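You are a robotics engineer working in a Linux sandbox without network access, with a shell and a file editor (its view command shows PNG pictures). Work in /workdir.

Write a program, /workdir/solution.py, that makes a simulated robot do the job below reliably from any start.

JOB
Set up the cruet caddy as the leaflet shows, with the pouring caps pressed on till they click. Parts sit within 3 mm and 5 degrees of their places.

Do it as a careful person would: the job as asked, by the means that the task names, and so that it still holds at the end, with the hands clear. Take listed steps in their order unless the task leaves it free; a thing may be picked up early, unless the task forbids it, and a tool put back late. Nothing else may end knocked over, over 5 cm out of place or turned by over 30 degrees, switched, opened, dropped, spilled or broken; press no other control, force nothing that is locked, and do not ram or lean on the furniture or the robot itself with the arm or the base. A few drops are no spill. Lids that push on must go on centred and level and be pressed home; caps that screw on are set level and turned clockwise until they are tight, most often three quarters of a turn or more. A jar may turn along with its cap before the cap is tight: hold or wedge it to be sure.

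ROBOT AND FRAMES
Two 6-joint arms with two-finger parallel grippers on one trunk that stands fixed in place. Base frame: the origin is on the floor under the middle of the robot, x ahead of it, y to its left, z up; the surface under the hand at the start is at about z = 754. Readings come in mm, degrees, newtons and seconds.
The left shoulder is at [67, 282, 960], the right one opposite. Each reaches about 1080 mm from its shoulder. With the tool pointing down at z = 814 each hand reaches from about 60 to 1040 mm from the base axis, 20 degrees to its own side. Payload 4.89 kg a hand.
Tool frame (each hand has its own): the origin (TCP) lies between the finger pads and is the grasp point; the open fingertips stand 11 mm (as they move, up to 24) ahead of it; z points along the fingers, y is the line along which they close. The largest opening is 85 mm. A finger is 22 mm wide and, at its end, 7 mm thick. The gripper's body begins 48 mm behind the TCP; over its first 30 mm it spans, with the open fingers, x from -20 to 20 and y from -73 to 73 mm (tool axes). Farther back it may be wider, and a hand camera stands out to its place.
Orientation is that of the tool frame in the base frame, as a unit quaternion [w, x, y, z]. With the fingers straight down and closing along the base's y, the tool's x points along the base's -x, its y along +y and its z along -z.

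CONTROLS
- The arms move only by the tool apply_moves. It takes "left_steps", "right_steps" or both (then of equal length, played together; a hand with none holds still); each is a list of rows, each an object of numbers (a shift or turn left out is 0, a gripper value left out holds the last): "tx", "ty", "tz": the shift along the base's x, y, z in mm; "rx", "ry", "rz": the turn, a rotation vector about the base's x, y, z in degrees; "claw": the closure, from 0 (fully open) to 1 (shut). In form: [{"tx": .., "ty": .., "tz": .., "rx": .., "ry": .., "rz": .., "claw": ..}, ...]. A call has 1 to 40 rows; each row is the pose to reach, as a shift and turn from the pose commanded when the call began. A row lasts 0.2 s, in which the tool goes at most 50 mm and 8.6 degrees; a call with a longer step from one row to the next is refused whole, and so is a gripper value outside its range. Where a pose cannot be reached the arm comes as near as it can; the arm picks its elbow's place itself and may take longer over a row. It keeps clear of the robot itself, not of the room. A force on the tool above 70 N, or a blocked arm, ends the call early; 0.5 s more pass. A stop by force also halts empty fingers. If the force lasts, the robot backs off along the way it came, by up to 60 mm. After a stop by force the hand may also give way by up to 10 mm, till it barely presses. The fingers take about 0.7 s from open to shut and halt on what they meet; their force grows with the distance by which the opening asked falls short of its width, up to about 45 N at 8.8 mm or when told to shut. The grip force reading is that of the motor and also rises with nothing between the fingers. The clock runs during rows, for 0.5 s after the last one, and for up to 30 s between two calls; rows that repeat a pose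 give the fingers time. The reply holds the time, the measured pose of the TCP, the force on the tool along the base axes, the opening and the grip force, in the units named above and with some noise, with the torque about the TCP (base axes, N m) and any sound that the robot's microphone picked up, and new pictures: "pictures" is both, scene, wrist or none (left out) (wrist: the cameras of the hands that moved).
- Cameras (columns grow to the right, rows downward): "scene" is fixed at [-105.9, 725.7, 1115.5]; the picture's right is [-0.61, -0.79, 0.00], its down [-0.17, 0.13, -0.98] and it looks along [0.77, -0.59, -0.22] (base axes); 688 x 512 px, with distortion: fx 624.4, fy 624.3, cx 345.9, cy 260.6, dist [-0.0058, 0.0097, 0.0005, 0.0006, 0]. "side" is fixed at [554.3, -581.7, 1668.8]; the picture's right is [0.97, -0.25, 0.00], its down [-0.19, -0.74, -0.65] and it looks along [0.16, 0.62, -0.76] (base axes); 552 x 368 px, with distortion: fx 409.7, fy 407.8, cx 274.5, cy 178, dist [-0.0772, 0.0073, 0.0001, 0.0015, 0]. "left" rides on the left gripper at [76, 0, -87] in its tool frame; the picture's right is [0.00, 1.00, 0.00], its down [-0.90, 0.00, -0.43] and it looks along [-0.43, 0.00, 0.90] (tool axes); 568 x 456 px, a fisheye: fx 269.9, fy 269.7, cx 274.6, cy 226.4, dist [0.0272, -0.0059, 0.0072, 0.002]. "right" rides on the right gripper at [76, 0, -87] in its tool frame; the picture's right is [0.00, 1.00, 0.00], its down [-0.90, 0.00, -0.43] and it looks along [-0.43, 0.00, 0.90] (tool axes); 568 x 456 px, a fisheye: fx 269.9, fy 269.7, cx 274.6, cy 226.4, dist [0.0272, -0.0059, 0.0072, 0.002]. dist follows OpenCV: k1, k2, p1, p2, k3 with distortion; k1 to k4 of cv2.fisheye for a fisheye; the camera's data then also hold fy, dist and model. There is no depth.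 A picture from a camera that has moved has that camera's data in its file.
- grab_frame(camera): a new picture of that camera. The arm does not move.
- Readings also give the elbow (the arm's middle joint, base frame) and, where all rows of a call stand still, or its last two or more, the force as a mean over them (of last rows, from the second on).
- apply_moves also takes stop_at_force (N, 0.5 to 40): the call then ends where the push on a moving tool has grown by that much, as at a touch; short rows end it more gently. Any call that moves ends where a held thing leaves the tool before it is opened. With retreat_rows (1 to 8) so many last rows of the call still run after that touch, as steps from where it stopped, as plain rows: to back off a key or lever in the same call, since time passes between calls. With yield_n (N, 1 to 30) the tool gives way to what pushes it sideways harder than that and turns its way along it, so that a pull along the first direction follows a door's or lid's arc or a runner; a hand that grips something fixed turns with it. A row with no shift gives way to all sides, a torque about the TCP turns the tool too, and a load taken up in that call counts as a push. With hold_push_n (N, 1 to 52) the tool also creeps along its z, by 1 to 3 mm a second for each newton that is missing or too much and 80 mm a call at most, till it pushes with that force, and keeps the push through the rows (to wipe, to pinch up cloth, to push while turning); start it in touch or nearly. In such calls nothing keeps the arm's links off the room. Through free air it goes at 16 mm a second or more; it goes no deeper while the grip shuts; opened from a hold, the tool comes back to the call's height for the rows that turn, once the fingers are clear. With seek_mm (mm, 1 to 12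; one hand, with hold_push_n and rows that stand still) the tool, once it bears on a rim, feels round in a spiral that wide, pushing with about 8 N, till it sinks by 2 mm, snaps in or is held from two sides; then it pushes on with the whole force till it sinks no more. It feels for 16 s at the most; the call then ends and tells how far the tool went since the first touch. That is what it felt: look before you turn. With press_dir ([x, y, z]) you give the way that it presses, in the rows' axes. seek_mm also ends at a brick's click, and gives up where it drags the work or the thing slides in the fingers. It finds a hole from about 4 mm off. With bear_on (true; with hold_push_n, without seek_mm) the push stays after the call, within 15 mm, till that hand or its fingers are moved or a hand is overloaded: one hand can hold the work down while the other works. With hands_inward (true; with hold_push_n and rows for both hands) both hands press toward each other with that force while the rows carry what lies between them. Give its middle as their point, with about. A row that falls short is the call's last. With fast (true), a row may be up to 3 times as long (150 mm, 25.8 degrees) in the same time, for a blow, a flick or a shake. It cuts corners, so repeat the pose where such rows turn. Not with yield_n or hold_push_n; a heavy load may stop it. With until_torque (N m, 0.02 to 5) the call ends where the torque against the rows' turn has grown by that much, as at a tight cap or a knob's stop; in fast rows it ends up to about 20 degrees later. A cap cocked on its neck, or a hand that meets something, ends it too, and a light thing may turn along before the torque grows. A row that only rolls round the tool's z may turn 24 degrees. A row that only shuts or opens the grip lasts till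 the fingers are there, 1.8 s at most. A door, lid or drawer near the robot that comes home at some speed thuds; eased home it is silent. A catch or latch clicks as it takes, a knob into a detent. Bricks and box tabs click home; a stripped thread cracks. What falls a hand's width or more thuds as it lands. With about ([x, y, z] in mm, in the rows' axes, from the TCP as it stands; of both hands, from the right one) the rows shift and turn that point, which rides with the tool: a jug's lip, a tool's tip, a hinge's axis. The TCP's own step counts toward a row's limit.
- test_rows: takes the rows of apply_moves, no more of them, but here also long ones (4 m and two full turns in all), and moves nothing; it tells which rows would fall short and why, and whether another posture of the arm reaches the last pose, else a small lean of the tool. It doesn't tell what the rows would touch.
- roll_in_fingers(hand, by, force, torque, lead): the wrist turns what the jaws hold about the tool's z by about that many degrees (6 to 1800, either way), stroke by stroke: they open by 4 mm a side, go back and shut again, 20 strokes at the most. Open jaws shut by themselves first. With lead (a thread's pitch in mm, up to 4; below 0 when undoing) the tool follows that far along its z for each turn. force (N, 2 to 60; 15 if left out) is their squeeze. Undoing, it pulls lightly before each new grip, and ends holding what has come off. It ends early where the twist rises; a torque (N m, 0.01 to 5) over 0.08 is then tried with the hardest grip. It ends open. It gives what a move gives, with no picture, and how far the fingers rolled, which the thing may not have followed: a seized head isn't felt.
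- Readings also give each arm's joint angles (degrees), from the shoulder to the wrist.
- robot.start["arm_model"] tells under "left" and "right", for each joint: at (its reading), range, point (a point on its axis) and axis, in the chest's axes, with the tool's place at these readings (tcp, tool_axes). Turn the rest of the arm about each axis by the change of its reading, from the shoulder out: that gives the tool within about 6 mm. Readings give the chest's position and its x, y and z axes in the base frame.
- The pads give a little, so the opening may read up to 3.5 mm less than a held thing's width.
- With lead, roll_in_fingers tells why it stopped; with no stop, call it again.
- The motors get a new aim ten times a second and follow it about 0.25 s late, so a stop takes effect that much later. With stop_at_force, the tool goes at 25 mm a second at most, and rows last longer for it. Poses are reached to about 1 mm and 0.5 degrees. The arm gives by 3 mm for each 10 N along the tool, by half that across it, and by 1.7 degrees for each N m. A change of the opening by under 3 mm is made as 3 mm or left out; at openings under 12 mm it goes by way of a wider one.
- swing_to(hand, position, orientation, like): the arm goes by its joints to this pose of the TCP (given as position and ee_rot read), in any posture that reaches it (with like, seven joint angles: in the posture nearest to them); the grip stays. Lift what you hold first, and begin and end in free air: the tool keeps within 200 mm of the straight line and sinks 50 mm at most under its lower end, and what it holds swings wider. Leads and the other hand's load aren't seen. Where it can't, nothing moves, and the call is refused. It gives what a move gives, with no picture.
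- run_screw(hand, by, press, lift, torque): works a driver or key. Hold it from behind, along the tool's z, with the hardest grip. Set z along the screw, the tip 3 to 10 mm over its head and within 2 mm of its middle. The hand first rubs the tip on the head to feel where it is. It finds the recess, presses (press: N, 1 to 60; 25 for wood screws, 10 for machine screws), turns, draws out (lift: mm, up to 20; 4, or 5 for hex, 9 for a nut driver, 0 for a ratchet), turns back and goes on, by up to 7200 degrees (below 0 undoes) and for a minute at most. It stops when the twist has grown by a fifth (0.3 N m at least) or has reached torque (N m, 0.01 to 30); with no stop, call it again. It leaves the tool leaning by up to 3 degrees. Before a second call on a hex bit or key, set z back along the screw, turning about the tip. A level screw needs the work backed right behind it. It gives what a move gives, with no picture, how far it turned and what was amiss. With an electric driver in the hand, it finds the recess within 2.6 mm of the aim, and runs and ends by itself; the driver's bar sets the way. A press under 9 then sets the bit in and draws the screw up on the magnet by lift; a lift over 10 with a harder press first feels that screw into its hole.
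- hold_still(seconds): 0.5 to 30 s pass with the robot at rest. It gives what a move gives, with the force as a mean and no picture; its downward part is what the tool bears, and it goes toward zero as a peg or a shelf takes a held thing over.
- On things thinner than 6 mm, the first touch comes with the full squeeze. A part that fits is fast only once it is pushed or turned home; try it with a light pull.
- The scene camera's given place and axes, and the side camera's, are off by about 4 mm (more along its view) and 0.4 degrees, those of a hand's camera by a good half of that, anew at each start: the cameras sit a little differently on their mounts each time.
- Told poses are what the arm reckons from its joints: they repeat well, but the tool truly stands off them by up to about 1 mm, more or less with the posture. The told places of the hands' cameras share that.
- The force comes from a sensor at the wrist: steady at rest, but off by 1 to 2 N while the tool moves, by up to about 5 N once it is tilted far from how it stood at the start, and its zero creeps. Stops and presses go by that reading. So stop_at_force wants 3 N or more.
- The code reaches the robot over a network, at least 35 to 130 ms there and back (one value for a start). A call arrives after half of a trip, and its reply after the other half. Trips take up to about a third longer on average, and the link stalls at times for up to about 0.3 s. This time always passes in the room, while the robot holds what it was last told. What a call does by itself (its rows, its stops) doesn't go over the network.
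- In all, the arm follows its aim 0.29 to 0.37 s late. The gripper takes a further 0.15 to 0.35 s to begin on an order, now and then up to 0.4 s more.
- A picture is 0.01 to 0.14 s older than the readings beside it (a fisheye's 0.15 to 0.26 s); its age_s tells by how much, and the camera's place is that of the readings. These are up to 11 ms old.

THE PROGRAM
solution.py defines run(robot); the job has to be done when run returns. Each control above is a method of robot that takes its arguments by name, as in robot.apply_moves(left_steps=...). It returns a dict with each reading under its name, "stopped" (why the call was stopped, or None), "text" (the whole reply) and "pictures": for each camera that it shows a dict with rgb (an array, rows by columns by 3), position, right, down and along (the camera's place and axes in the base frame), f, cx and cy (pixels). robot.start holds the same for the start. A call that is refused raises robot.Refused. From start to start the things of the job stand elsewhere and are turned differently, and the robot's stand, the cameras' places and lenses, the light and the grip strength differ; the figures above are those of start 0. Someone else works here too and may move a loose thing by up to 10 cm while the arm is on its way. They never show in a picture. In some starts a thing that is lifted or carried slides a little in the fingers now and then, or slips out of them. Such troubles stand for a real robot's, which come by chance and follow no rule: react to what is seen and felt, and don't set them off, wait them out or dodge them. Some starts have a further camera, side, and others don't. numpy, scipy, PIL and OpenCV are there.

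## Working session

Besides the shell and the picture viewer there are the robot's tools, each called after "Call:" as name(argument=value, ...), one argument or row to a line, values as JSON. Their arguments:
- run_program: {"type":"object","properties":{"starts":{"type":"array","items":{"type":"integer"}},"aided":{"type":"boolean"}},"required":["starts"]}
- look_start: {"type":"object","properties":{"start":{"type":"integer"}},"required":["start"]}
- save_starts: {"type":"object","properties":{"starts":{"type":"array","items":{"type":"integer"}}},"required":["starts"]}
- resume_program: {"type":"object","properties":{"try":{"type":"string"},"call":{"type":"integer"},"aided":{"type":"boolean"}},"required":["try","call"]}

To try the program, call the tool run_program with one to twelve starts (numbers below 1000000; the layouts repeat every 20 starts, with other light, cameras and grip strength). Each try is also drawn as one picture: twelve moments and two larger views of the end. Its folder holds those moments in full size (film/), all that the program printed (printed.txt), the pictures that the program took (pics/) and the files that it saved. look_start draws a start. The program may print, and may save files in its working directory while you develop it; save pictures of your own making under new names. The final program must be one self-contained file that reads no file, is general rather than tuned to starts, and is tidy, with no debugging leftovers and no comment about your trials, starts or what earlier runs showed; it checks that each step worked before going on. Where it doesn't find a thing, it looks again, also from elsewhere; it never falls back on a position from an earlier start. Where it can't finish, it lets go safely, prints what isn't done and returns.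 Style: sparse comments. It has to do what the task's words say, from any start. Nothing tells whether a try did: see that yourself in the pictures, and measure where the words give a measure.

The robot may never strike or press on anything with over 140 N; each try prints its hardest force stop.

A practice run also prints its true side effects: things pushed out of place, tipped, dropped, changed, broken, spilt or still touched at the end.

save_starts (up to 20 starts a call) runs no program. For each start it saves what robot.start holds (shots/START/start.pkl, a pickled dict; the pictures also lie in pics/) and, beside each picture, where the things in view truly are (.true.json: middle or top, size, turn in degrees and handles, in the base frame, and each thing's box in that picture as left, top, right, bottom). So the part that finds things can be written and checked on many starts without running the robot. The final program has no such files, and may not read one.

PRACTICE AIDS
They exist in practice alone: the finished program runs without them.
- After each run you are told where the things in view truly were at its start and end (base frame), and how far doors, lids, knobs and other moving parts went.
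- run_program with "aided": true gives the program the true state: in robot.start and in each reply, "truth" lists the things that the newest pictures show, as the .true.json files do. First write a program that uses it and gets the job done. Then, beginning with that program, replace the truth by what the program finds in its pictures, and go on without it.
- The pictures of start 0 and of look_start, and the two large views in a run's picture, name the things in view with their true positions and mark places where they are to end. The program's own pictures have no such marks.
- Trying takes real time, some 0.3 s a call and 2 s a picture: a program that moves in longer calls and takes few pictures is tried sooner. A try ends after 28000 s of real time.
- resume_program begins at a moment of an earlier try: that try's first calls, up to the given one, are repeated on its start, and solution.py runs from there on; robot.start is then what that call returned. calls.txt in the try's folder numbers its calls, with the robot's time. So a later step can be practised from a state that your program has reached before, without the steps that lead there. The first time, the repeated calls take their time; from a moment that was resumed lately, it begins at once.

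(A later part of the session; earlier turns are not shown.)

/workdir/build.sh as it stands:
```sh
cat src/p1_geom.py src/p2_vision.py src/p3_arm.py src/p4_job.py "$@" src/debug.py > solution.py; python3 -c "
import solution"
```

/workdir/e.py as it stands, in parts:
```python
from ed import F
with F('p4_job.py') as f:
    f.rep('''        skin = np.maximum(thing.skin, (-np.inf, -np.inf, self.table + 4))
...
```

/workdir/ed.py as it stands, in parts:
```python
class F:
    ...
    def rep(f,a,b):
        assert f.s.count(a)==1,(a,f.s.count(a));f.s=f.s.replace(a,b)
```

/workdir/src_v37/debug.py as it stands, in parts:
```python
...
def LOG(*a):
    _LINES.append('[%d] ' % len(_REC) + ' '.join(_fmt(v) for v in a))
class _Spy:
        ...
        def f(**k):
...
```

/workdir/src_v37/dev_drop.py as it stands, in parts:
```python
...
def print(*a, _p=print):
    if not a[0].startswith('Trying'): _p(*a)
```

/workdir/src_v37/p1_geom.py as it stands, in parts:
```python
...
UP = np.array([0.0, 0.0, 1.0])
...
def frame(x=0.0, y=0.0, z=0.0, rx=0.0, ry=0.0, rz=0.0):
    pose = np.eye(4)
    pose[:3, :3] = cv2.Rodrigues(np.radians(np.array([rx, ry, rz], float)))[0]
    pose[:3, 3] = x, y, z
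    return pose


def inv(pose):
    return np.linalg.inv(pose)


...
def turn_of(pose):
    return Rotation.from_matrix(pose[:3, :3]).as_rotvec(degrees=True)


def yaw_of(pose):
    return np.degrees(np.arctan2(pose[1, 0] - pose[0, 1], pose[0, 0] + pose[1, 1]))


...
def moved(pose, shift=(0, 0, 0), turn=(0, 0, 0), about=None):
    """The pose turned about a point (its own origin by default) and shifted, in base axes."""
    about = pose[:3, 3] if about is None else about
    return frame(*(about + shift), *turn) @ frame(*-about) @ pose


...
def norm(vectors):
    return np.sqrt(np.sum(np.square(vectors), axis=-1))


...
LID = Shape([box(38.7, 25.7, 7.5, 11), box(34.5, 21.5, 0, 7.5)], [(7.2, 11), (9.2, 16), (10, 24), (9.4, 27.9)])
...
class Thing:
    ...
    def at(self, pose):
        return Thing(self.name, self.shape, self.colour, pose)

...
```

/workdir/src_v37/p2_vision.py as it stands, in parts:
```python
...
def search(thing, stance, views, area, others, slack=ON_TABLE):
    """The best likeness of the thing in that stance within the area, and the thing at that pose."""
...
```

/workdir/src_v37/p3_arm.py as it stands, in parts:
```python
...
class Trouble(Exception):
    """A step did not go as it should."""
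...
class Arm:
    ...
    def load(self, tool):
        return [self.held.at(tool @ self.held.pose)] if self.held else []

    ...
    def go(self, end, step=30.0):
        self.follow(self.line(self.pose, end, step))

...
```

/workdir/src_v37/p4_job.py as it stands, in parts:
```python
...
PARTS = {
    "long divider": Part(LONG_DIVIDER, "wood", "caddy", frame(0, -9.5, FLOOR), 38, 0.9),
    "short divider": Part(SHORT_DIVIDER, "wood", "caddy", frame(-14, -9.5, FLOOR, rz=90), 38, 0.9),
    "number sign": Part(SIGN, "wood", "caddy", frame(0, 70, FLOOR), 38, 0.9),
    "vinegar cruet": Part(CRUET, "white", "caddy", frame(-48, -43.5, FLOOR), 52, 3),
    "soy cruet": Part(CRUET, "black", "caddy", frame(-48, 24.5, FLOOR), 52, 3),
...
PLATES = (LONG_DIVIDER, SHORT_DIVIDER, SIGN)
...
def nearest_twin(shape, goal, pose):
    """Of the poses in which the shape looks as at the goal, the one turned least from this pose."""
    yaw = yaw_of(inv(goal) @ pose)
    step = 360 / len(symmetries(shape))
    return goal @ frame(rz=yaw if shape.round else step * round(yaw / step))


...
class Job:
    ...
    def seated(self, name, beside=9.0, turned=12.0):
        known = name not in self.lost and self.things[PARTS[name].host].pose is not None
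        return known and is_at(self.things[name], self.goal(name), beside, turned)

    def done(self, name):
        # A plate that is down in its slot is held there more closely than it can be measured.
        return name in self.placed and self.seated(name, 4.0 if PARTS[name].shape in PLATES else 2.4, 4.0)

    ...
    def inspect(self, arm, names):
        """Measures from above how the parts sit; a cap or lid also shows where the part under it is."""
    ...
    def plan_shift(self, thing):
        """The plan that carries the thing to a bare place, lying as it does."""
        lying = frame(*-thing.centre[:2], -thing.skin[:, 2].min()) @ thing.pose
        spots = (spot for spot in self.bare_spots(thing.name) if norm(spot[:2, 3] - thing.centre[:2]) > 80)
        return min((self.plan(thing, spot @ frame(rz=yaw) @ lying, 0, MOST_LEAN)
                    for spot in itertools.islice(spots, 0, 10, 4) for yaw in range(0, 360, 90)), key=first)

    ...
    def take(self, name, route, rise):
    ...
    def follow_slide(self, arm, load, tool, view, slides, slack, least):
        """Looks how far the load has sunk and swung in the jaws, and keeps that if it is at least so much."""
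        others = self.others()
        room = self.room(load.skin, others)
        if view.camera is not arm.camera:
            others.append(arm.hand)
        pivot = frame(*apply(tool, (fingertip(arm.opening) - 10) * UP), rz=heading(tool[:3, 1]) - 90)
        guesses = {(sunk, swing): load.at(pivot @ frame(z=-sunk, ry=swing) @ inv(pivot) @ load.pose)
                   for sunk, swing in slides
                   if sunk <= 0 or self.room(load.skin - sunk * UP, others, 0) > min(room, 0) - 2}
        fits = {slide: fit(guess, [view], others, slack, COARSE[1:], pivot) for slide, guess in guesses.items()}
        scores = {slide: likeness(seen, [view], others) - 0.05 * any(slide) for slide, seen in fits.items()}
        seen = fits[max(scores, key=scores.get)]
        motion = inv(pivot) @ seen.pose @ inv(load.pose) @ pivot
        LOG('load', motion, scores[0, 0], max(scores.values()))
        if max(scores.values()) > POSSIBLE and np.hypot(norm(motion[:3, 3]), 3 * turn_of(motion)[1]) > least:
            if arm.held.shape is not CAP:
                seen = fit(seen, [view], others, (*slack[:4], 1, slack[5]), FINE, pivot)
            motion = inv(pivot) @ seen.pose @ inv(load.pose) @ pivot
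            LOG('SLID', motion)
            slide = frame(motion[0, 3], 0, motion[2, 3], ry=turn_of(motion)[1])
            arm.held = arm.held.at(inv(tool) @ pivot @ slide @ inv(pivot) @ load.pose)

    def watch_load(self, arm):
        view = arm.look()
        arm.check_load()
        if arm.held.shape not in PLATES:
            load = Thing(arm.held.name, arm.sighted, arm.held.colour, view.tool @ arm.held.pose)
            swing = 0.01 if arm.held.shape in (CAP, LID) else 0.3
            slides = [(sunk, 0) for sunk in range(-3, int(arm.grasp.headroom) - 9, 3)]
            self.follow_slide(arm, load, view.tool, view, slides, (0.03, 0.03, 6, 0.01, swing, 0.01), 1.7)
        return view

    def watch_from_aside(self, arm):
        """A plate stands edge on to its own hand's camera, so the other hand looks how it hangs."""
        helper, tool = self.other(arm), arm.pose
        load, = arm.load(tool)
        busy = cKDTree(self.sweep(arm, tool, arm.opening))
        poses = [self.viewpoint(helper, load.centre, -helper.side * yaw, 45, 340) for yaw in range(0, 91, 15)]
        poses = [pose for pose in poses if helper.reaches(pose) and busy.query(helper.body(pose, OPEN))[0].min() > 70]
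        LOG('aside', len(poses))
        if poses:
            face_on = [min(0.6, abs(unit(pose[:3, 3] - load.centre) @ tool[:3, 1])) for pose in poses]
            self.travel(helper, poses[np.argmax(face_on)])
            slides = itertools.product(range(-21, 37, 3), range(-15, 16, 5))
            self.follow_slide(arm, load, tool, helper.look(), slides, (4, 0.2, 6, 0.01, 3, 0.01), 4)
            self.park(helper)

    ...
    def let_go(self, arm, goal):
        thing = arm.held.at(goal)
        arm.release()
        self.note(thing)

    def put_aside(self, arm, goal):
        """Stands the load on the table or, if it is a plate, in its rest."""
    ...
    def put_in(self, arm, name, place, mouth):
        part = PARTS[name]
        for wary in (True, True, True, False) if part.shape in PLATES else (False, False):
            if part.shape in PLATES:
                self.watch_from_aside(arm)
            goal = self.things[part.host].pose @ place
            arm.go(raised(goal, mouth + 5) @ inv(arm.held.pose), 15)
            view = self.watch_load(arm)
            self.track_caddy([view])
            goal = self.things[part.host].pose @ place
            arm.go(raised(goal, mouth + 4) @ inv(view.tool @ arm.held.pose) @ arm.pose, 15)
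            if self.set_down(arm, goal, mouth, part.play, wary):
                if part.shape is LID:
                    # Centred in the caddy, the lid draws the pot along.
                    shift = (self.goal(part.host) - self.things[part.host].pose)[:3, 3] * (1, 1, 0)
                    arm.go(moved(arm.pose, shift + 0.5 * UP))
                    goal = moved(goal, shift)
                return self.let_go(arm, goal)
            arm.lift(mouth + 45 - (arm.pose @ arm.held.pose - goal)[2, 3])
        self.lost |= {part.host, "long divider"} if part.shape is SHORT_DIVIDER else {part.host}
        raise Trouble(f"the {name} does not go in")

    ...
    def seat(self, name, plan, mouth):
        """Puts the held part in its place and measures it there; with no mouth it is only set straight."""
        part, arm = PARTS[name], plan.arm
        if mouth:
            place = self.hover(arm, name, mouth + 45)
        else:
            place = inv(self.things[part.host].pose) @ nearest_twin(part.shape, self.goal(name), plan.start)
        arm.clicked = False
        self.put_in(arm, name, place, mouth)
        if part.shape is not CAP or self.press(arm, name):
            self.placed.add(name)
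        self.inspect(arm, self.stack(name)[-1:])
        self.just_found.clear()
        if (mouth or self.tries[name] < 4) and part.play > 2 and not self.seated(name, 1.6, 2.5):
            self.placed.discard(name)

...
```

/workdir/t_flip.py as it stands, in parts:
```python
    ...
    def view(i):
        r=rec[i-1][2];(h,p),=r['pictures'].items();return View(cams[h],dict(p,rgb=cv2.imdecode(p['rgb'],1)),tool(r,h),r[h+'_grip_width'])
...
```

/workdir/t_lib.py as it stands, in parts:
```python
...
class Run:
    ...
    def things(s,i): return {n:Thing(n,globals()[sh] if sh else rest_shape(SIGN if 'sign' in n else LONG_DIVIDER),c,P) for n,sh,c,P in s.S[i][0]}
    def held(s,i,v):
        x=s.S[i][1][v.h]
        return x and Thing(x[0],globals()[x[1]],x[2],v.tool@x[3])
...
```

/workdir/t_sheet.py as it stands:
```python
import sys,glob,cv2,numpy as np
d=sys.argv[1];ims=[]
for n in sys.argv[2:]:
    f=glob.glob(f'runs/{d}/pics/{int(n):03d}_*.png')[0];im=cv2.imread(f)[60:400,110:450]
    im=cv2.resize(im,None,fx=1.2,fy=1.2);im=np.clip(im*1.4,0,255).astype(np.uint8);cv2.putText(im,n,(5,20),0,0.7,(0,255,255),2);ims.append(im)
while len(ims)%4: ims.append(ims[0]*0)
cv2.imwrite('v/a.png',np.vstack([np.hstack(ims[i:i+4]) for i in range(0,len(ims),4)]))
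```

```bash
cd /workdir && cat > t_small.py <<'E'
import pickle,glob,os,numpy as np
np.set_printoptions(precision=2,suppress=True,linewidth=170)
A=[]
for d in sorted(glob.glob('runs/03*')):
    if not os.path.exists(d+'/rec.pkl'): continue
    st,rec=pickle.load(open(d+'/rec.pkl','rb'))
    for i in range(2,len(rec)):
        n,k,r=rec[i];h='left' if 'left_steps' in k else 'right';row=k[h+'_steps'][-1];p=rec[i-1][2]
        if r['stopped']: continue
        want=np.array([row[a] for a in('tx','ty','tz')]);got=np.subtract(r[h+'_position'],p[h+'_position'])
        A.append(np.r_[want,got,bool(p['stopped']),np.linalg.norm([row[a] for a in('rx','ry','rz')]),r[h+'_grip_width'],len(k[h+'_steps'])])
A=np.array(A);L=np.linalg.norm(A[:,:3],axis=1);np.save('v/small.npy',A)
for lo,hi in((0,.01),(.01,.5),(.5,1),(1,2),(2,4),(4,10),(10,40),(40,500)):
  for s in (0,1):
    m=(L>=lo)&(L<hi)&(A[:,6]==s)&(A[:,7]<3)
    if m.sum(): e=A[m,3:6]-A[m,:3];u=A[m,:3]/(L[m,None]+1e-9);print(lo,hi,s,m.sum(),'sd',e.std(0),'along',(e*u).sum(1).mean().round(2))
m=(A[:,6]==1)&(abs(A[:,2]-.5)<1e-3)
print(A[m][:,:6])
E
python3 t_small.py; grep -h "sits pot lid" runs/03[3-8]*/log.txt | awk '{print $5,$6,$11}' | tr -d '<>' | awk '{printf "%.1f ", sqrt(($1-34)^2+($2+43.5)^2)}'
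```

```text
0 0.01 0 5093 sd [0.12 0.14 0.18] along 0.0
0 0.01 1 352 sd [0.17 0.12 0.06] along 0.0
0.01 0.5 0 141 sd [0.28 0.29 0.28] along -0.12
0.5 1 0 342 sd [0.36 0.35 0.41] along 0.01
0.5 1 1 19 sd [0.36 0.33 0.31] along -0.21
1 2 0 347 sd [0.37 0.35 0.35] along 0.13
1 2 1 14 sd [0.5  0.36 0.33] along -0.26
2 4 0 238 sd [0.31 0.29 1.17] along -2.18
2 4 1 559 sd [0.51 0.76 0.93] along -0.64
4 10 0 128 sd [0.29 0.29 0.41] along -0.09
4 10 1 300 sd [0.72 1.42 0.36] along -0.89
10 40 0 1344 sd [0.3  0.28 0.45] along -0.09
10 40 1 3 sd [0.31 0.25 0.73] along -0.76
40 500 0 1957 sd [0.34 0.31 1.78] along -0.26
40 500 1 49 sd [0.35 0.39 0.34] along 0.04
[[-0.76  0.72  0.5  -1.1   0.1   0.2 ]
 [-0.14  0.36  0.5  -0.5   0.4   0.4 ]
 [-0.29  0.35  0.5  -0.9   0.7   0.8 ]
 [-0.54  0.41  0.5  -0.8   0.6   0.3 ]
 [-0.11  1.06  0.5   0.    1.4   0.3 ]
 [ 0.74 -0.07  0.5   0.6   0.4   0.4 ]
 [-0.08  0.63  0.5   0.1   0.2   0.8 ]
 [ 0.88  0.53  0.5   0.8   0.5   0.3 ]
 [ 0.08  0.95  0.5   0.6   0.7   0.  ]
 [ 0.05  1.    0.5   0.6   0.4   0.7 ]
 [ 1.   -0.78  0.5   0.6  -0.7   0.8 ]
 [ 0.32  0.58  0.5  -0.4   1.    0.1 ]
 [ 0.15 -0.09  0.5  -0.1   0.    0.  ]
 [-0.37 -0.15  0.5   0.    0.    0.  ]
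 [ 0.28  0.62  0.5   0.    0.    0.  ]
 [ 0.83  0.75  0.5   0.7   0.9   0.1 ]
 [ 1.09  0.18  0.5   1.1   0.8   0.7 ]
 [-3.02 -0.49  0.5  -3.5  -0.2   0.7 ]
 [-0.27 -2.94  0.5   0.4  -2.7  -0.2 ]
 [-0.27  0.6   0.5  -0.7   0.4   0.6 ]
 [ 1.02  0.06  0.5   0.6   0.4   0.2 ]
 [-1.06  0.68  0.5  -0.8   0.5   0.  ]
 [ 0.05  0.31  0.5   0.    0.    0.1 ]
 [ 0.74  0.08  0.5   0.9   0.4   0.  ]
 [-0.64  0.32  0.5  -0.9   0.8   0.6 ]
 [-0.05  0.24  0.5   0.    0.    0.  ]
 [ 0.27 -0.04  0.5   0.    0.    0.  ]
 [-0.46 -0.15  0.5   0.1   0.    0.1 ]
 [ 0.06  0.95  0.5  -0.8   0.5  -0.2 ]
 [ 1.15  0.85  0.5   0.5   0.7   0.7 ]
 [-0.19  0.84  0.5  -0.9   0.5  -0.2 ]
 [ 0.33 -0.1   0.5   0.    0.    0.7 ]
 [-0.47  1.37  0.5  -0.3   1.2   0.1 ]
 [-1.39  1.42  0.5  -2.    2.3   0.2 ]]
0.9 0.7 0.3 0.5 0.3 0.6 0.5 1.0 1.1 0.6 0.6 1.4 0.5 0.5 0.1 0.5 0.3 0.2 1.0 1.2 0.4 0.9 3.1 0.9 3.0 0.8 0.4 0.2 0.6 0.5 0.9 0.6 0.6 0.5 0.3 0.3 0.2 0.6 0.7 0.8 0.7 0.6 0.9 0.7 1.3 1.0 0.5 1.0 0.7 0.8 0.1 1.3 2.0 0.8 1.1 
```

```bash
cd /workdir && python3 - <<'E'
from ed import F
with F('p4_job.py') as f:
    f.rep('''4.0 if PARTS[name].shape in PLATES else 2.4, 4.0)''','''4.0 if PARTS[name].shape in PLATES else 2.4, 3.0)''')
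    f.rep('''"""Looks how far the load has sunk and swung in the jaws, and keeps that if it is at least so much."""''',
          '''"""Looks how far the load has sunk, swung and spun in the jaws, and keeps that if it is at least so much."""''')
    f.rep('''        guesses = {(sunk, swing): load.at(pivot @ frame(z=-sunk, ry=swing) @ inv(pivot) @ load.pose)
                   for sunk, swing in slides
''','''        guesses = {(sunk, swing, spin): load.at(pivot @ frame(z=-sunk, ry=swing, rz=spin) @ inv(pivot) @ load.pose)
                   for sunk, swing, spin in slides
''')
    f.rep("scores[0, 0], max","scores[0, 0, 0], max")
    f.rep('''np.hypot(norm(motion[:3, 3]), 3 * turn_of(motion)[1]) > least:''','''norm(np.r_[motion[:3, 3], turn_of(motion) * (0, 3, 1.5)]) > least:''')
    f.rep('''            slide = frame(motion[0, 3], 0, motion[2, 3], ry=turn_of(motion)[1])
''','''            slide = frame(motion[0, 3], 0, motion[2, 3], 0, *turn_of(motion)[1:])
''')
    f.rep('''            slides = [(sunk, 0) for sunk in range(-3, int(arm.grasp.headroom) - 9, 3)]
            self.follow_slide(arm, load, view.tool, view, slides, (0.03, 0.03, 6, 0.01, swing, 0.01), 1.7)
''','''            spin, spins = (3, range(-12, 13, 4)) if arm.held.shape is LID else (0.01, [0])  # its knob is round
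            slides = itertools.product(range(-3, int(arm.grasp.headroom) - 9, 3), [0], spins)
            self.follow_slide(arm, load, view.tool, view, slides, (0.03, 0.03, 6, 0.01, swing, spin), 1.7)
''')
    f.rep("itertools.product(range(-21, 37, 3), range(-15, 16, 5))","itertools.product(range(-21, 37, 3), range(-15, 16, 5), [0])")
    f.rep('''                    # Centred in the caddy, the lid draws the pot along.
                    shift = (self.goal(part.host) - self.things[part.host].pose)[:3, 3] * (1, 1, 0)
                    arm.go(moved(arm.pose, shift + 0.5 * UP))
                    goal = moved(goal, shift)
''','''                    # Set straight in the caddy, the lid draws the pot along.
                    straight = nearest_twin(LID, self.goal(part.host) @ part.place, goal)
                    shift, turn = (straight - goal)[:3, 3] * (1, 1, 0), yaw_of(straight @ inv(goal)) * UP
                    arm.go(moved(arm.pose, shift + 0.5 * UP, turn))
                    goal = moved(goal, shift, turn)
''')
    f.rep('''        if (mouth or self.tries[name] < 4) and part.play > 2 and not self.seated(name, 1.6, 2.5):
''','''        base = part.host if part.shape is LID else name
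        if (mouth or self.tries[name] < 4) and PARTS[base].play > 2 and not self.seated(base, 1.6, 2.0):
''')
E
cat src/dev_resume.py src/dev_swing.py; sed -n 1,5p runs/037_start224/calls.txt;  ls runs/037_start224/pics | grep png | tr '\n' ' ' | sed 's/.png//g; s/_right/r/g; s/_left/l/g'
```

```text
_know = Job.get_to_know_the_table
def _know2(self):
    self.handled = {'long divider', 'short divider'}
    _know(self)
    self.lost.add('short divider'); self.placed.add('long divider')
    self.things['short divider'].pose = frame(543, 292, self.table)
    self.note(self.things['long divider'].at(self.goal('long divider')))
    for n, p in (('long', (670, 303)), ('short', (587, 289))):
        self.note(Thing(f'rest of the {n} divider', rest_shape(LONG_DIVIDER), 'black', frame(*p, self.table + 8, rz=-81)))
    _DROPPED.add('short divider')
Job.get_to_know_the_table = _know2


_set_down, _N = Job.set_down, collections.Counter()
def _sd(self, arm, goal, mouth, play, wary=False):
    name = arm.held.name
    if mouth and arm.held.shape in PLATES:
        _N[name] += 1
        half = arm.held.shape.size[0] / 2
        if _N[name] <= 2:
            LOG('TROUBLE SWING')
            arm.go(moved(arm.pose, goal[:3, 0] * (5 if _N[name] == 1 else -5)))
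            if _N[name] == 1:
                for _ in range(3):
                    arm.feel(-UP, [((arm.pose @ arm.held.pose - goal)[2, 3] - (18 if half > 60 else 26), 1)], 12)
                LOG('forced', (arm.pose @ arm.held.pose - goal)[2, 3])
                return True
            arm.feel(-UP, [((arm.pose @ arm.held.pose - goal)[2, 3] - 25, 1)], 12)
            arm.lift(3)
    return _set_down(self, arm, goal, mouth, play, wary)
Job.set_down = _sd
for _k in list(PARTS)[3:]:
    pass
_done = Job.done
Job.done = lambda s, n: n in list(PARTS)[3:] or _done(s, n)
Job.check_all = lambda s: None
TRIES = 7
1 1.4 s apply_moves
2 3.0 s apply_moves
3 5.5 s apply_moves
4 7.9 s apply_moves
5 8.9 s apply_moves
000l 000r 000_scene 000_side 006r 009r 011r 014r 018l 020l 023l 025l 028l 030l 033l 037r 040r 043r 047l 050l 055l 060l 063r 067l 076l 078l 081l 084l 086l 091l 097l 099l 101l 104l 106l 108l 111l 113l 117l 123r 125r 130r 137r 139l 143r 209l 213r 246r 248r 250r 254l 256l 260l 264l 267r 270l 276l 280l 283l 287r 289r 294r 298r 300r 309r 311r 313r 316l 318l 322l 327l 329l 337l 340l 342l 345l 347l 351l 355l 358l 370l 372l 374l 377l 379l 383l 387l 389l 403l 405l 407l 410r 412r 416r 421r 423r 431r 433r 435r 438r 441r 444r 446r 448r 450r 453r 455r 457r 459r 466r 470r 472r 480r 483r 486r 490r 492r 496r 500r 502r 548r 596r 604l 606l 608l 611l 613l 615l 618r 620r 624r 627r 635r 637r 639r 641r 643r 645r 648l 651l 655l 658l 660l 664l 668l 670l 693l 695l 697l 699l 701l 705l 708l 716l 718l 720l 722l 725l 729l 732l 740l 742l 744l 746l 748l 752l 755l 763l 765l 767l 769l 772l 776l 779l 787l 789l 791l 793l 795l 799l 802l 810l 812l 814l 816l 819l 823l 826l 834l 836l 838l 840l 842l 846l 849l 857l 859l 861l 863l 865l 870l 873l 881l 883l 885l 887l 889l 893l 896l 904l 906l 908l 910l 912l 916l 919l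 928l 930l 932l 934l 936l 940l 943l 951l 953l 955l 957l 959l 963l 966l 974l 976l 979l 
```

```bash
cd /workdir && python3 t_sheet.py 037_start224 433 496 500 502 548 596 639 664 668 670 695 705
```

```text
(no output)
```

View /workdir/v/a.png

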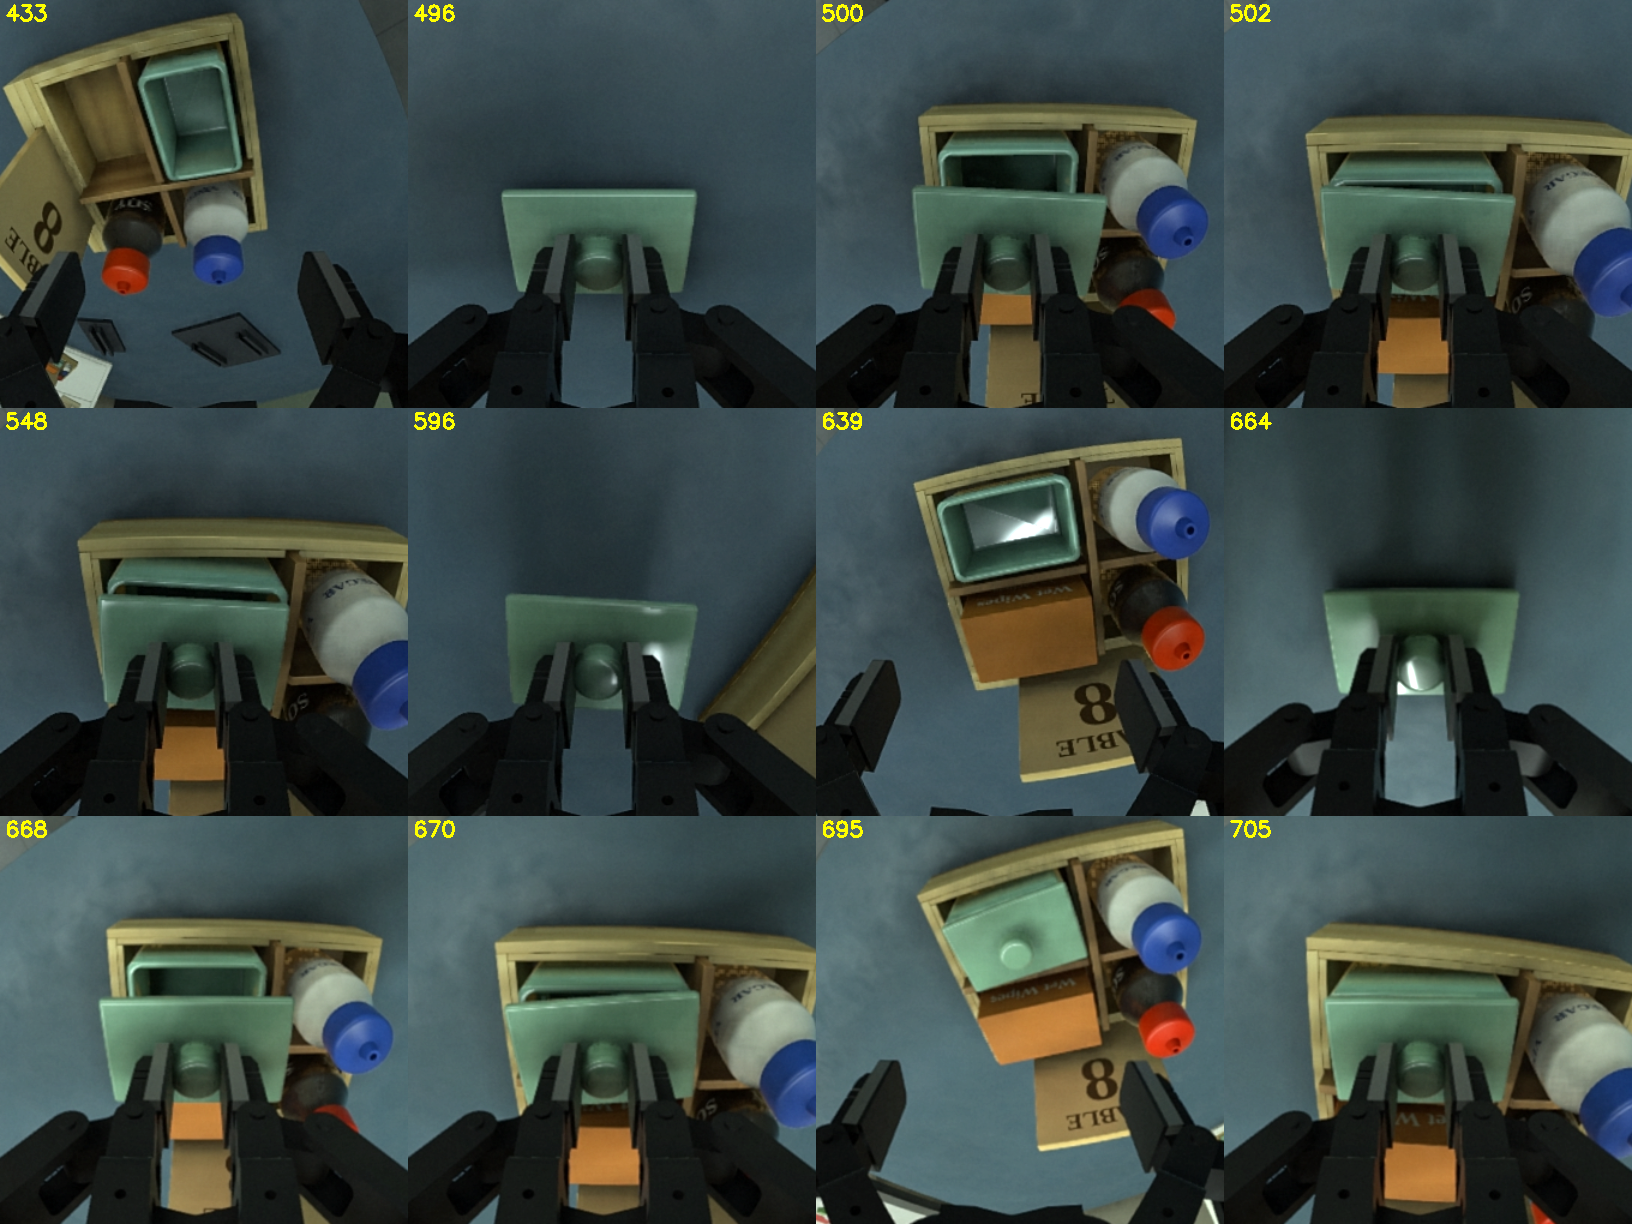

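```bash
cd /workdir && cat > src/dev_lid.py <<'E'


_done = Job.done
Job.done = lambda s, n: n not in ('long divider', 'short divider', 'chilli pot', 'pot lid') or _done(s, n)
_ROUND = [0]
_hover = Job.hover
def _hv(self, arm, name, height):
    if name == 'pot lid':
        spin = (5, -9, 3, -3, 12, -6)[_ROUND[0] % 6]
        LOG('TROUBLE SPIN', spin)
        arm.held = arm.held.at(arm.held.pose @ frame(rz=spin))
    return _hover(self, arm, name, height)
Job.hover = _hv
def _check(self):
    _ROUND[0] += 1
    if _ROUND[0] > 5:
        return
    self.tries.clear()
    lid = self.things['pot lid']
    if _ROUND[0] in (2, 3, 5):
        twist = {2: 7, 3: -6, 5: -3.5}[_ROUND[0]]
        LOG('TROUBLE TWIST', twist)
        plan = self.plan(lid, lid.pose, 0)
        self.take('pot lid', [plan], 0.5)
        plan.arm.go(moved(plan.arm.pose, turn=twist * UP))
        self.let_go(plan.arm, lid.pose)
        self.placed.add('pot lid')
        self.inspect(plan.arm, ['pot lid'])
    else:
        plan = self.plan_shift(lid)
        self.take('pot lid', [plan], 30)
        self.put_aside(plan.arm, plan.goal)
    raise Trouble('round')
Job.check_all = _check
E
sh build.sh src/dev_lid.py && echo ok
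```

```text
ok
```

Call:
run_program(
  starts=[224,233,219],
  aided=true,
)

```text
start 224: the program ran to its end; ended at 960 s after 382 calls; force stops 0; side effects: none; picture: runs/039_start224/film.png
truly, at the start (base frame, mm): cruet caddy middle [492.0, 70.0, 773.0], turned -117.0 degrees; long divider middle [711.0, 446.0, 784.0], turned -97.0 degrees; short divider middle [627.0, 456.0, 784.0], turned -97.0 degrees; number sign middle [834.0, 295.0, 828.0], turned -127.0 degrees; soy cruet middle [790.0, 175.0, 800.0], turned 91.0 degrees; vinegar cruet middle [792.0, -92.0, 800.0], turned 95.0 degrees; chilli pot middle [860.0, -17.0, 780.0], turned -179.0 degrees; chilli pot lid middle [818.0, -294.0, 764.0], turned 79.0 degrees; wipes carton middle [682.0, -239.0, 787.0], turned 148.0 degrees; pouring cap middle [655.0, 249.0, 763.0], turned 114.0 degrees; pouring cap middle [517.0, -243.0, 763.0], turned 95.0 degrees; divider rest middle [669.0, 451.0, 761.0], turned -97.0 degrees; sign rest middle [834.0, 295.0, 761.0], turned -127.0 degrees
truly, at the end (base frame, mm): cruet caddy middle [492.0, 70.0, 773.0], turned -117.0 degrees; long divider middle [483.0, 73.0, 784.0], turned -117.0 degrees; short divider middle [490.0, 86.0, 784.0], turned 153.0 degrees; number sign middle [834.0, 295.0, 828.0], turned -127.0 degrees; soy cruet middle [790.0, 175.0, 800.0], turned 91.0 degrees; vinegar cruet middle [792.0, -92.0, 800.0], turned 95.0 degrees; chilli pot middle [438.0, 59.0, 788.0], turned -118.0 degrees; chilli pot lid middle [438.0, 59.0, 825.0], turned 64.0 degrees; wipes carton middle [682.0, -239.0, 787.0], turned 148.0 degrees; pouring cap middle [655.0, 249.0, 763.0], turned 114.0 degrees; pouring cap middle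 [517.0, -243.0, 763.0], turned 95.0 degrees; divider rest middle [669.0, 451.0, 761.0], turned -97.0 degrees
Trying again: the right arm fell short: stopped in row 6 (right hand): the held thing left the tool; the commanded pose is now the measured one
Trying again: round
Trying again: round
Trying again: round
Trying again: round
Trying again: round
The caddy is set up.

start 233: the program ran to its end; ended at 1023 s after 403 calls; force stops 0; side effects: none; picture: runs/039_start233/film.png
truly, at the start (base frame, mm): cruet caddy middle [648.0, 106.0, 780.0], turned 110.0 degrees; long divider middle [592.0, 397.0, 791.0], turned -67.0 degrees; short divider middle [515.0, 364.0, 791.0], turned -67.0 degrees; number sign middle [864.0, 371.0, 835.0], turned -73.0 degrees; soy cruet middle [616.0, -98.0, 807.0], turned 117.0 degrees; vinegar cruet middle [437.0, 31.0, 807.0], turned -112.0 degrees; chilli pot middle [718.0, -355.0, 787.0], turned -35.0 degrees; chilli pot lid middle [819.0, -143.0, 772.0], turned -96.0 degrees; wipes carton middle [854.0, -322.0, 795.0], turned 116.0 degrees; pouring cap middle [396.0, -200.0, 770.0], turned -170.0 degrees; pouring cap middle [613.0, -204.0, 770.0], turned 169.0 degrees; divider rest middle [553.0, 381.0, 768.0], turned -67.0 degrees
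truly, at the end (base frame, mm): cruet caddy middle [647.0, 106.0, 780.0], turned 111.0 degrees; long divider middle [656.0, 109.0, 791.0], turned 111.0 degrees; short divider middle [660.0, 96.0, 791.0], turned 21.0 degrees; number sign middle [864.0, 371.0, 835.0], turned -73.0 degrees; soy cruet middle [616.0, -98.0, 807.0], turned 117.0 degrees; vinegar cruet middle [437.0, 31.0, 807.0], turned -112.0 degrees; chilli pot middle [676.0, 152.0, 795.0], turned -70.0 degrees; chilli pot lid middle [676.0, 152.0, 833.0], turned -72.0 degrees; wipes carton middle [854.0, -322.0, 795.0], turned 116.0 degrees; pouring cap middle [396.0, -200.0, 770.0], turned -170.0 degrees; pouring cap middle [613.0, -204.0, 770.0], turned 169.0 degrees; divider rest middle [551.0, 380.0, 768.0], turned -68.0 degrees
Trying again: the left arm fell short: stopped in row 7 (left hand): the held thing left the tool; the commanded pose is now the measured one
Trying again: the pot lid is not where it was
Trying again: round
Trying again: round
Trying again: round
Trying again: round
Trying again: round
The caddy is set up.

start 219: the program ran to its end; ended at 963 s after 403 calls; force stops 0; side effects: none; picture: runs/039_start219/film.png
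truly, at the start (base frame, mm): cruet caddy middle [570.0, 41.0, 765.0], turned 171.0 degrees; long divider middle [616.0, 287.0, 776.0], turned -67.0 degrees; short divider middle [539.0, 254.0, 776.0], turned -67.0 degrees; number sign middle [749.0, 303.0, 820.0], turned -92.0 degrees; soy cruet middle [775.0, 149.0, 792.0], turned -98.0 degrees; vinegar cruet middle [646.0, -219.0, 792.0], turned 75.0 degrees; chilli pot middle [480.0, -296.0, 772.0], turned -107.0 degrees; chilli pot lid middle [707.0, -115.0, 757.0], turned 158.0 degrees; wipes carton middle [828.0, -237.0, 780.0], turned -165.0 degrees; pouring cap middle [714.0, 38.0, 755.0], turned 105.0 degrees; pouring cap middle [564.0, -181.0, 755.0], turned 19.0 degrees; divider rest middle [577.0, 270.0, 753.0], turned -67.0 degrees; sign rest middle [749.0, 303.0, 753.0], turned -92.0 degrees
truly, at the end (base frame, mm): cruet caddy middle [570.0, 41.0, 765.0], turned 171.0 degrees; long divider middle [571.0, 51.0, 776.0], turned 171.0 degrees; short divider middle [585.0, 48.0, 776.0], turned -99.0 degrees; number sign middle [749.0, 303.0, 820.0], turned -92.0 degrees; soy cruet middle [775.0, 149.0, 792.0], turned -98.0 degrees; vinegar cruet middle [646.0, -219.0, 792.0], turned 75.0 degrees; chilli pot middle [544.0, 89.0, 780.0], turned -10.0 degrees; chilli pot lid middle [543.0, 89.0, 818.0], turned 171.0 degrees; wipes carton middle [828.0, -237.0, 780.0], turned -165.0 degrees; pouring cap middle [714.0, 38.0, 755.0], turned 105.0 degrees; pouring cap middle [564.0, -181.0, 755.0], turned 19.0 degrees; divider rest middle [578.0, 270.0, 753.0], turned -67.0 degrees
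Trying again: round
Trying again: round
Trying again: round
Trying again: round
Trying again: round
The caddy is set up.
```

```bash
cd /workdir && cat > t_lidlog.py <<'E'
import sys,pickle,re
for d in sys.argv[1:]:
    st,rec=pickle.load(open(d+'/rec.pkl','rb'));on=False;print(d)
    for l in open(d+'/log.txt'):
        on|='== pot lid' in l
        if on and re.search('TROUBLE [^r]|SLID|lowered|sits pot lid|== ',l):
            i=int(l[1:l.index(']')]);x=''
            if 'sits' in l:
                T={t['name']:t for t in rec[i-1][2]['truth']};c=T['cruet caddy']['yaw']
                x=' TRUE %s'%[(T[n]['yaw']-c+90)%180-90 for n in('chilli pot','chilli pot lid')];l=l[:l.index('>')+1]
            if 'lowered' in l: l=l[:l.index('<')]
            print('  ',l.strip()[:60]+x)
E
python3 t_lidlog.py runs/039_start224 runs/039_start233 runs/039_start219
```

```text
runs/039_start224
   [117] == pot lid 7 ((7.38 right 21 0.00 0.00))
   [126] TROUBLE SPIN 5
   [127] TROUBLE the right arm fell short: stopped in row 6 (ri
   [141] == pot lid 7 ((7.32 right 21 0.00 0.00))
   [151] TROUBLE SPIN 5
   [154] SLID <-0.01 0.00 -0.09 | -0.00 0.02 -5.14>
   [158] lowered 0.25
   [168] sits pot lid <34.25 -42.78 61.00 | 0.00 0.00 -179.53> TRUE [0.0, 1.0]
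   [181] SLID <-0.01 0.02 -0.16 | -0.00 -0.11 1.65>
   [183] lowered 0.30
   [185] == pot lid 7 ((6.59 left 21 0.00 0.00))
   [195] TROUBLE SPIN -9
   [198] SLID <0.00 -0.02 -0.01 | 0.00 0.04 9.02>
   [202] lowered -0.44
   [212] sits pot lid <34.54 -43.20 61.00 | -0.00 0.00 179.57> TRUE [0.0, 0.0]
   [212] TROUBLE TWIST 7
   [231] sits pot lid <33.47 -43.28 61.00 | -0.00 -0.00 -173.56 TRUE [5.0, 7.0]
   [231] == pot lid 0 ((6.73 left 21 0.01 0.01))
   [244] lowered -0.17
   [254] sits pot lid <33.86 -42.77 60.99 | -0.00 -0.00 -179.71 TRUE [2.0, 0.0]
   [254] TROUBLE TWIST -6
   [273] sits pot lid <33.82 -42.84 60.99 | -0.00 0.00 174.66> TRUE [-4.0, -6.0]
   [273] == pot lid 0 ((6.61 left 21 0.01 0.01))
   [286] lowered 0.02
   [296] sits pot lid <33.92 -43.55 60.99 | -0.00 -0.00 -179.85 TRUE [-1.0, 1.0]
   [310] lowered 0.03
   [312] == pot lid 7 ((6.59 left 21 0.01 0.01))
   [322] TROUBLE SPIN 12
   [325] SLID <-0.00 0.01 -0.32 | 0.04 -0.37 -12.34>
   [329] lowered -0.47
   [339] sits pot lid <33.13 -43.56 60.99 | -0.00 -0.00 -179.91 TRUE [-1.0, 0.0]
   [339] TROUBLE TWIST -3.50
   [358] sits pot lid <32.85 -43.57 60.99 | -0.00 0.00 176.71> TRUE [-1.0, -3.0]
   [358] == pot lid 0 ((6.57 left 21 0.01 0.01))
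   [371] lowered -0.20
   [381] sits pot lid <34.02 -43.27 60.98 | 0.00 -0.00 -179.65> TRUE [-1.0, 1.0]
runs/039_start233
   [162] == pot lid 7 ((9.70 right 21 0.00 0.00))
   [166] TROUBLE the pot lid is not where it was
   [181] == pot lid 7 ((10.74 right 21 3.13 0.00))
   [191] TROUBLE SPIN 5
   [194] SLID <-0.01 -0.01 -0.05 | -0.01 0.17 -4.96>
   [196] SLID <-0.04 -0.00 -2.08 | -0.01 0.88 -1.76>
   [198] lowered -1.26
   [208] sits pot lid <34.00 -42.57 61.00 | 0.00 0.00 1.34> TRUE [0.0, 1.0]
   [222] lowered -0.38
   [224] == pot lid 7 ((9.51 right 21 0.00 0.00))
   [234] TROUBLE SPIN -9
   [237] SLID <-0.01 -0.01 0.09 | 0.00 0.01 11.57>
   [241] lowered 0.44
   [251] sits pot lid <33.19 -43.42 61.00 | 0.00 0.00 0.71> TRUE [0.0, 0.0]
   [251] TROUBLE TWIST 7
   [271] sits pot lid <32.79 -43.46 61.00 | -0.00 0.00 7.66> TRUE [6.0, 7.0]
   [271] == pot lid 0 ((7.44 left 21 0.01 0.01))
   [284] lowered 0.45
   [294] sits pot lid <33.65 -43.09 61.00 | 0.00 0.00 -0.48> TRUE [2.0, 0.0]
   [294] TROUBLE TWIST -6
   [313] sits pot lid <32.91 -43.16 61.00 | 0.00 0.00 -5.95> TRUE [-4.0, -6.0]
   [313] == pot lid 0 ((7.14 left 21 0.01 0.01))
   [326] lowered 0.17
   [336] sits pot lid <33.19 -43.15 61.00 | 0.00 -0.00 -0.27> TRUE [-2.0, -1.0]
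   [349] SLID <0.00 0.01 0.45 | 0.01 -0.45 -3.43>
   [351] lowered 0.24
   [353] == pot lid 7 ((9.47 right 21 0.01 0.01))
   [363] TROUBLE SPIN 12
   [366] SLID <-0.01 -0.01 -0.37 | -0.04 0.35 -12.85>
   [370] lowered 5.26
   [372] lowered 0.16
   [382] sits pot lid <32.67 -43.29 61.00 | 0.00 -0.00 0.95> TRUE [-1.0, 1.0]
   [382] TROUBLE TWIST -3.50
   [402] sits pot lid <32.38 -43.43 61.00 | 0.00 -0.00 -2.83> TRUE [-1.0, -3.0]
runs/039_start219
   [118] == pot lid 7 ((7.44 right 21 0.00 0.00))
   [127] TROUBLE SPIN 5
   [130] SLID <0.01 -0.00 1.14 | -0.01 0.65 -1.58>
   [134] lowered 0.93
   [144] sits pot lid <34.27 -43.43 61.00 | -0.00 0.00 179.78> TRUE [0.0, 0.0]
   [158] lowered 0.54
   [160] == pot lid 7 ((7.05 right 21 0.01 0.01))
   [170] TROUBLE SPIN -9
   [173] SLID <0.02 0.00 0.45 | -0.00 -0.05 9.05>
   [175] SLID <-0.00 0.01 -0.55 | -0.00 -0.25 1.68>
   [177] lowered -0.55
   [187] sits pot lid <33.84 -42.36 61.00 | -0.00 -0.00 -2.10> TRUE [0.0, -2.0]
   [187] == pot lid 0 ((7.51 right 21 0.01 0.01))
   [200] lowered 0.06
   [210] sits pot lid <34.57 -43.72 61.00 | -0.00 0.00 179.49> TRUE [0.0, 0.0]
   [210] TROUBLE TWIST 7
   [229] sits pot lid <33.57 -43.25 61.01 | 0.00 -0.00 -173.67> TRUE [5.0, 6.0]
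   [229] == pot lid 0 ((7.70 right 21 0.01 0.01))
   [242] lowered 0.38
   [252] sits pot lid <34.15 -42.83 61.01 | -0.00 -0.00 0.58> TRUE [2.0, 1.0]
   [252] TROUBLE TWIST -6
   [271] sits pot lid <32.32 -43.00 61.01 | -0.00 -0.00 -4.92> TRUE [-3.0, -5.0]
   [271] == pot lid 0 ((7.45 right 21 0.01 0.01))
   [284] lowered 0.28
   [294] sits pot lid <33.43 -43.86 61.01 | 0.00 -0.00 0.45> TRUE [-1.0, 0.0]
   [306] SLID <0.02 -0.00 0.72 | -0.00 0.15 -3.06>
   [308] lowered 0.85
   [310] == pot lid 7 ((7.06 right 21 0.01 0.01))
   [320] TROUBLE SPIN 12
   [323] SLID <0.00 0.01 0.07 | -0.02 0.15 -12.68>
   [327] lowered -0.32
   [337] sits pot lid <34.02 -43.16 61.02 | 0.00 -0.00 -2.82> TRUE [-2.0, -3.0]
   [337] == pot lid 0 ((7.49 right 21 0.01 0.01))
   [350] lowered -0.23
   [360] sits pot lid <33.88 -43.32 61.02 | 0.00 -0.00 0.28> TRUE [-1.0, 0.0]
   [360] TROUBLE TWIST -3.50
   [379] sits pot lid <33.46 -43.24 61.02 | 0.00 -0.00 -3.38> TRUE [-1.0, -3.0]
   [379] == pot lid 0 ((7.48 right 21 0.00 0.00))
   [392] lowered 0.03
   [402] sits pot lid <33.58 -42.89 61.02 | 0.01 0.00 -179.91> TRUE [-1.0, 0.0]
```

```bash
cd /workdir && python3 t_sheet.py 037_start224 081 106 117 125 130 137 139 143 209 213 246 248
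```

```text
(no output)
```

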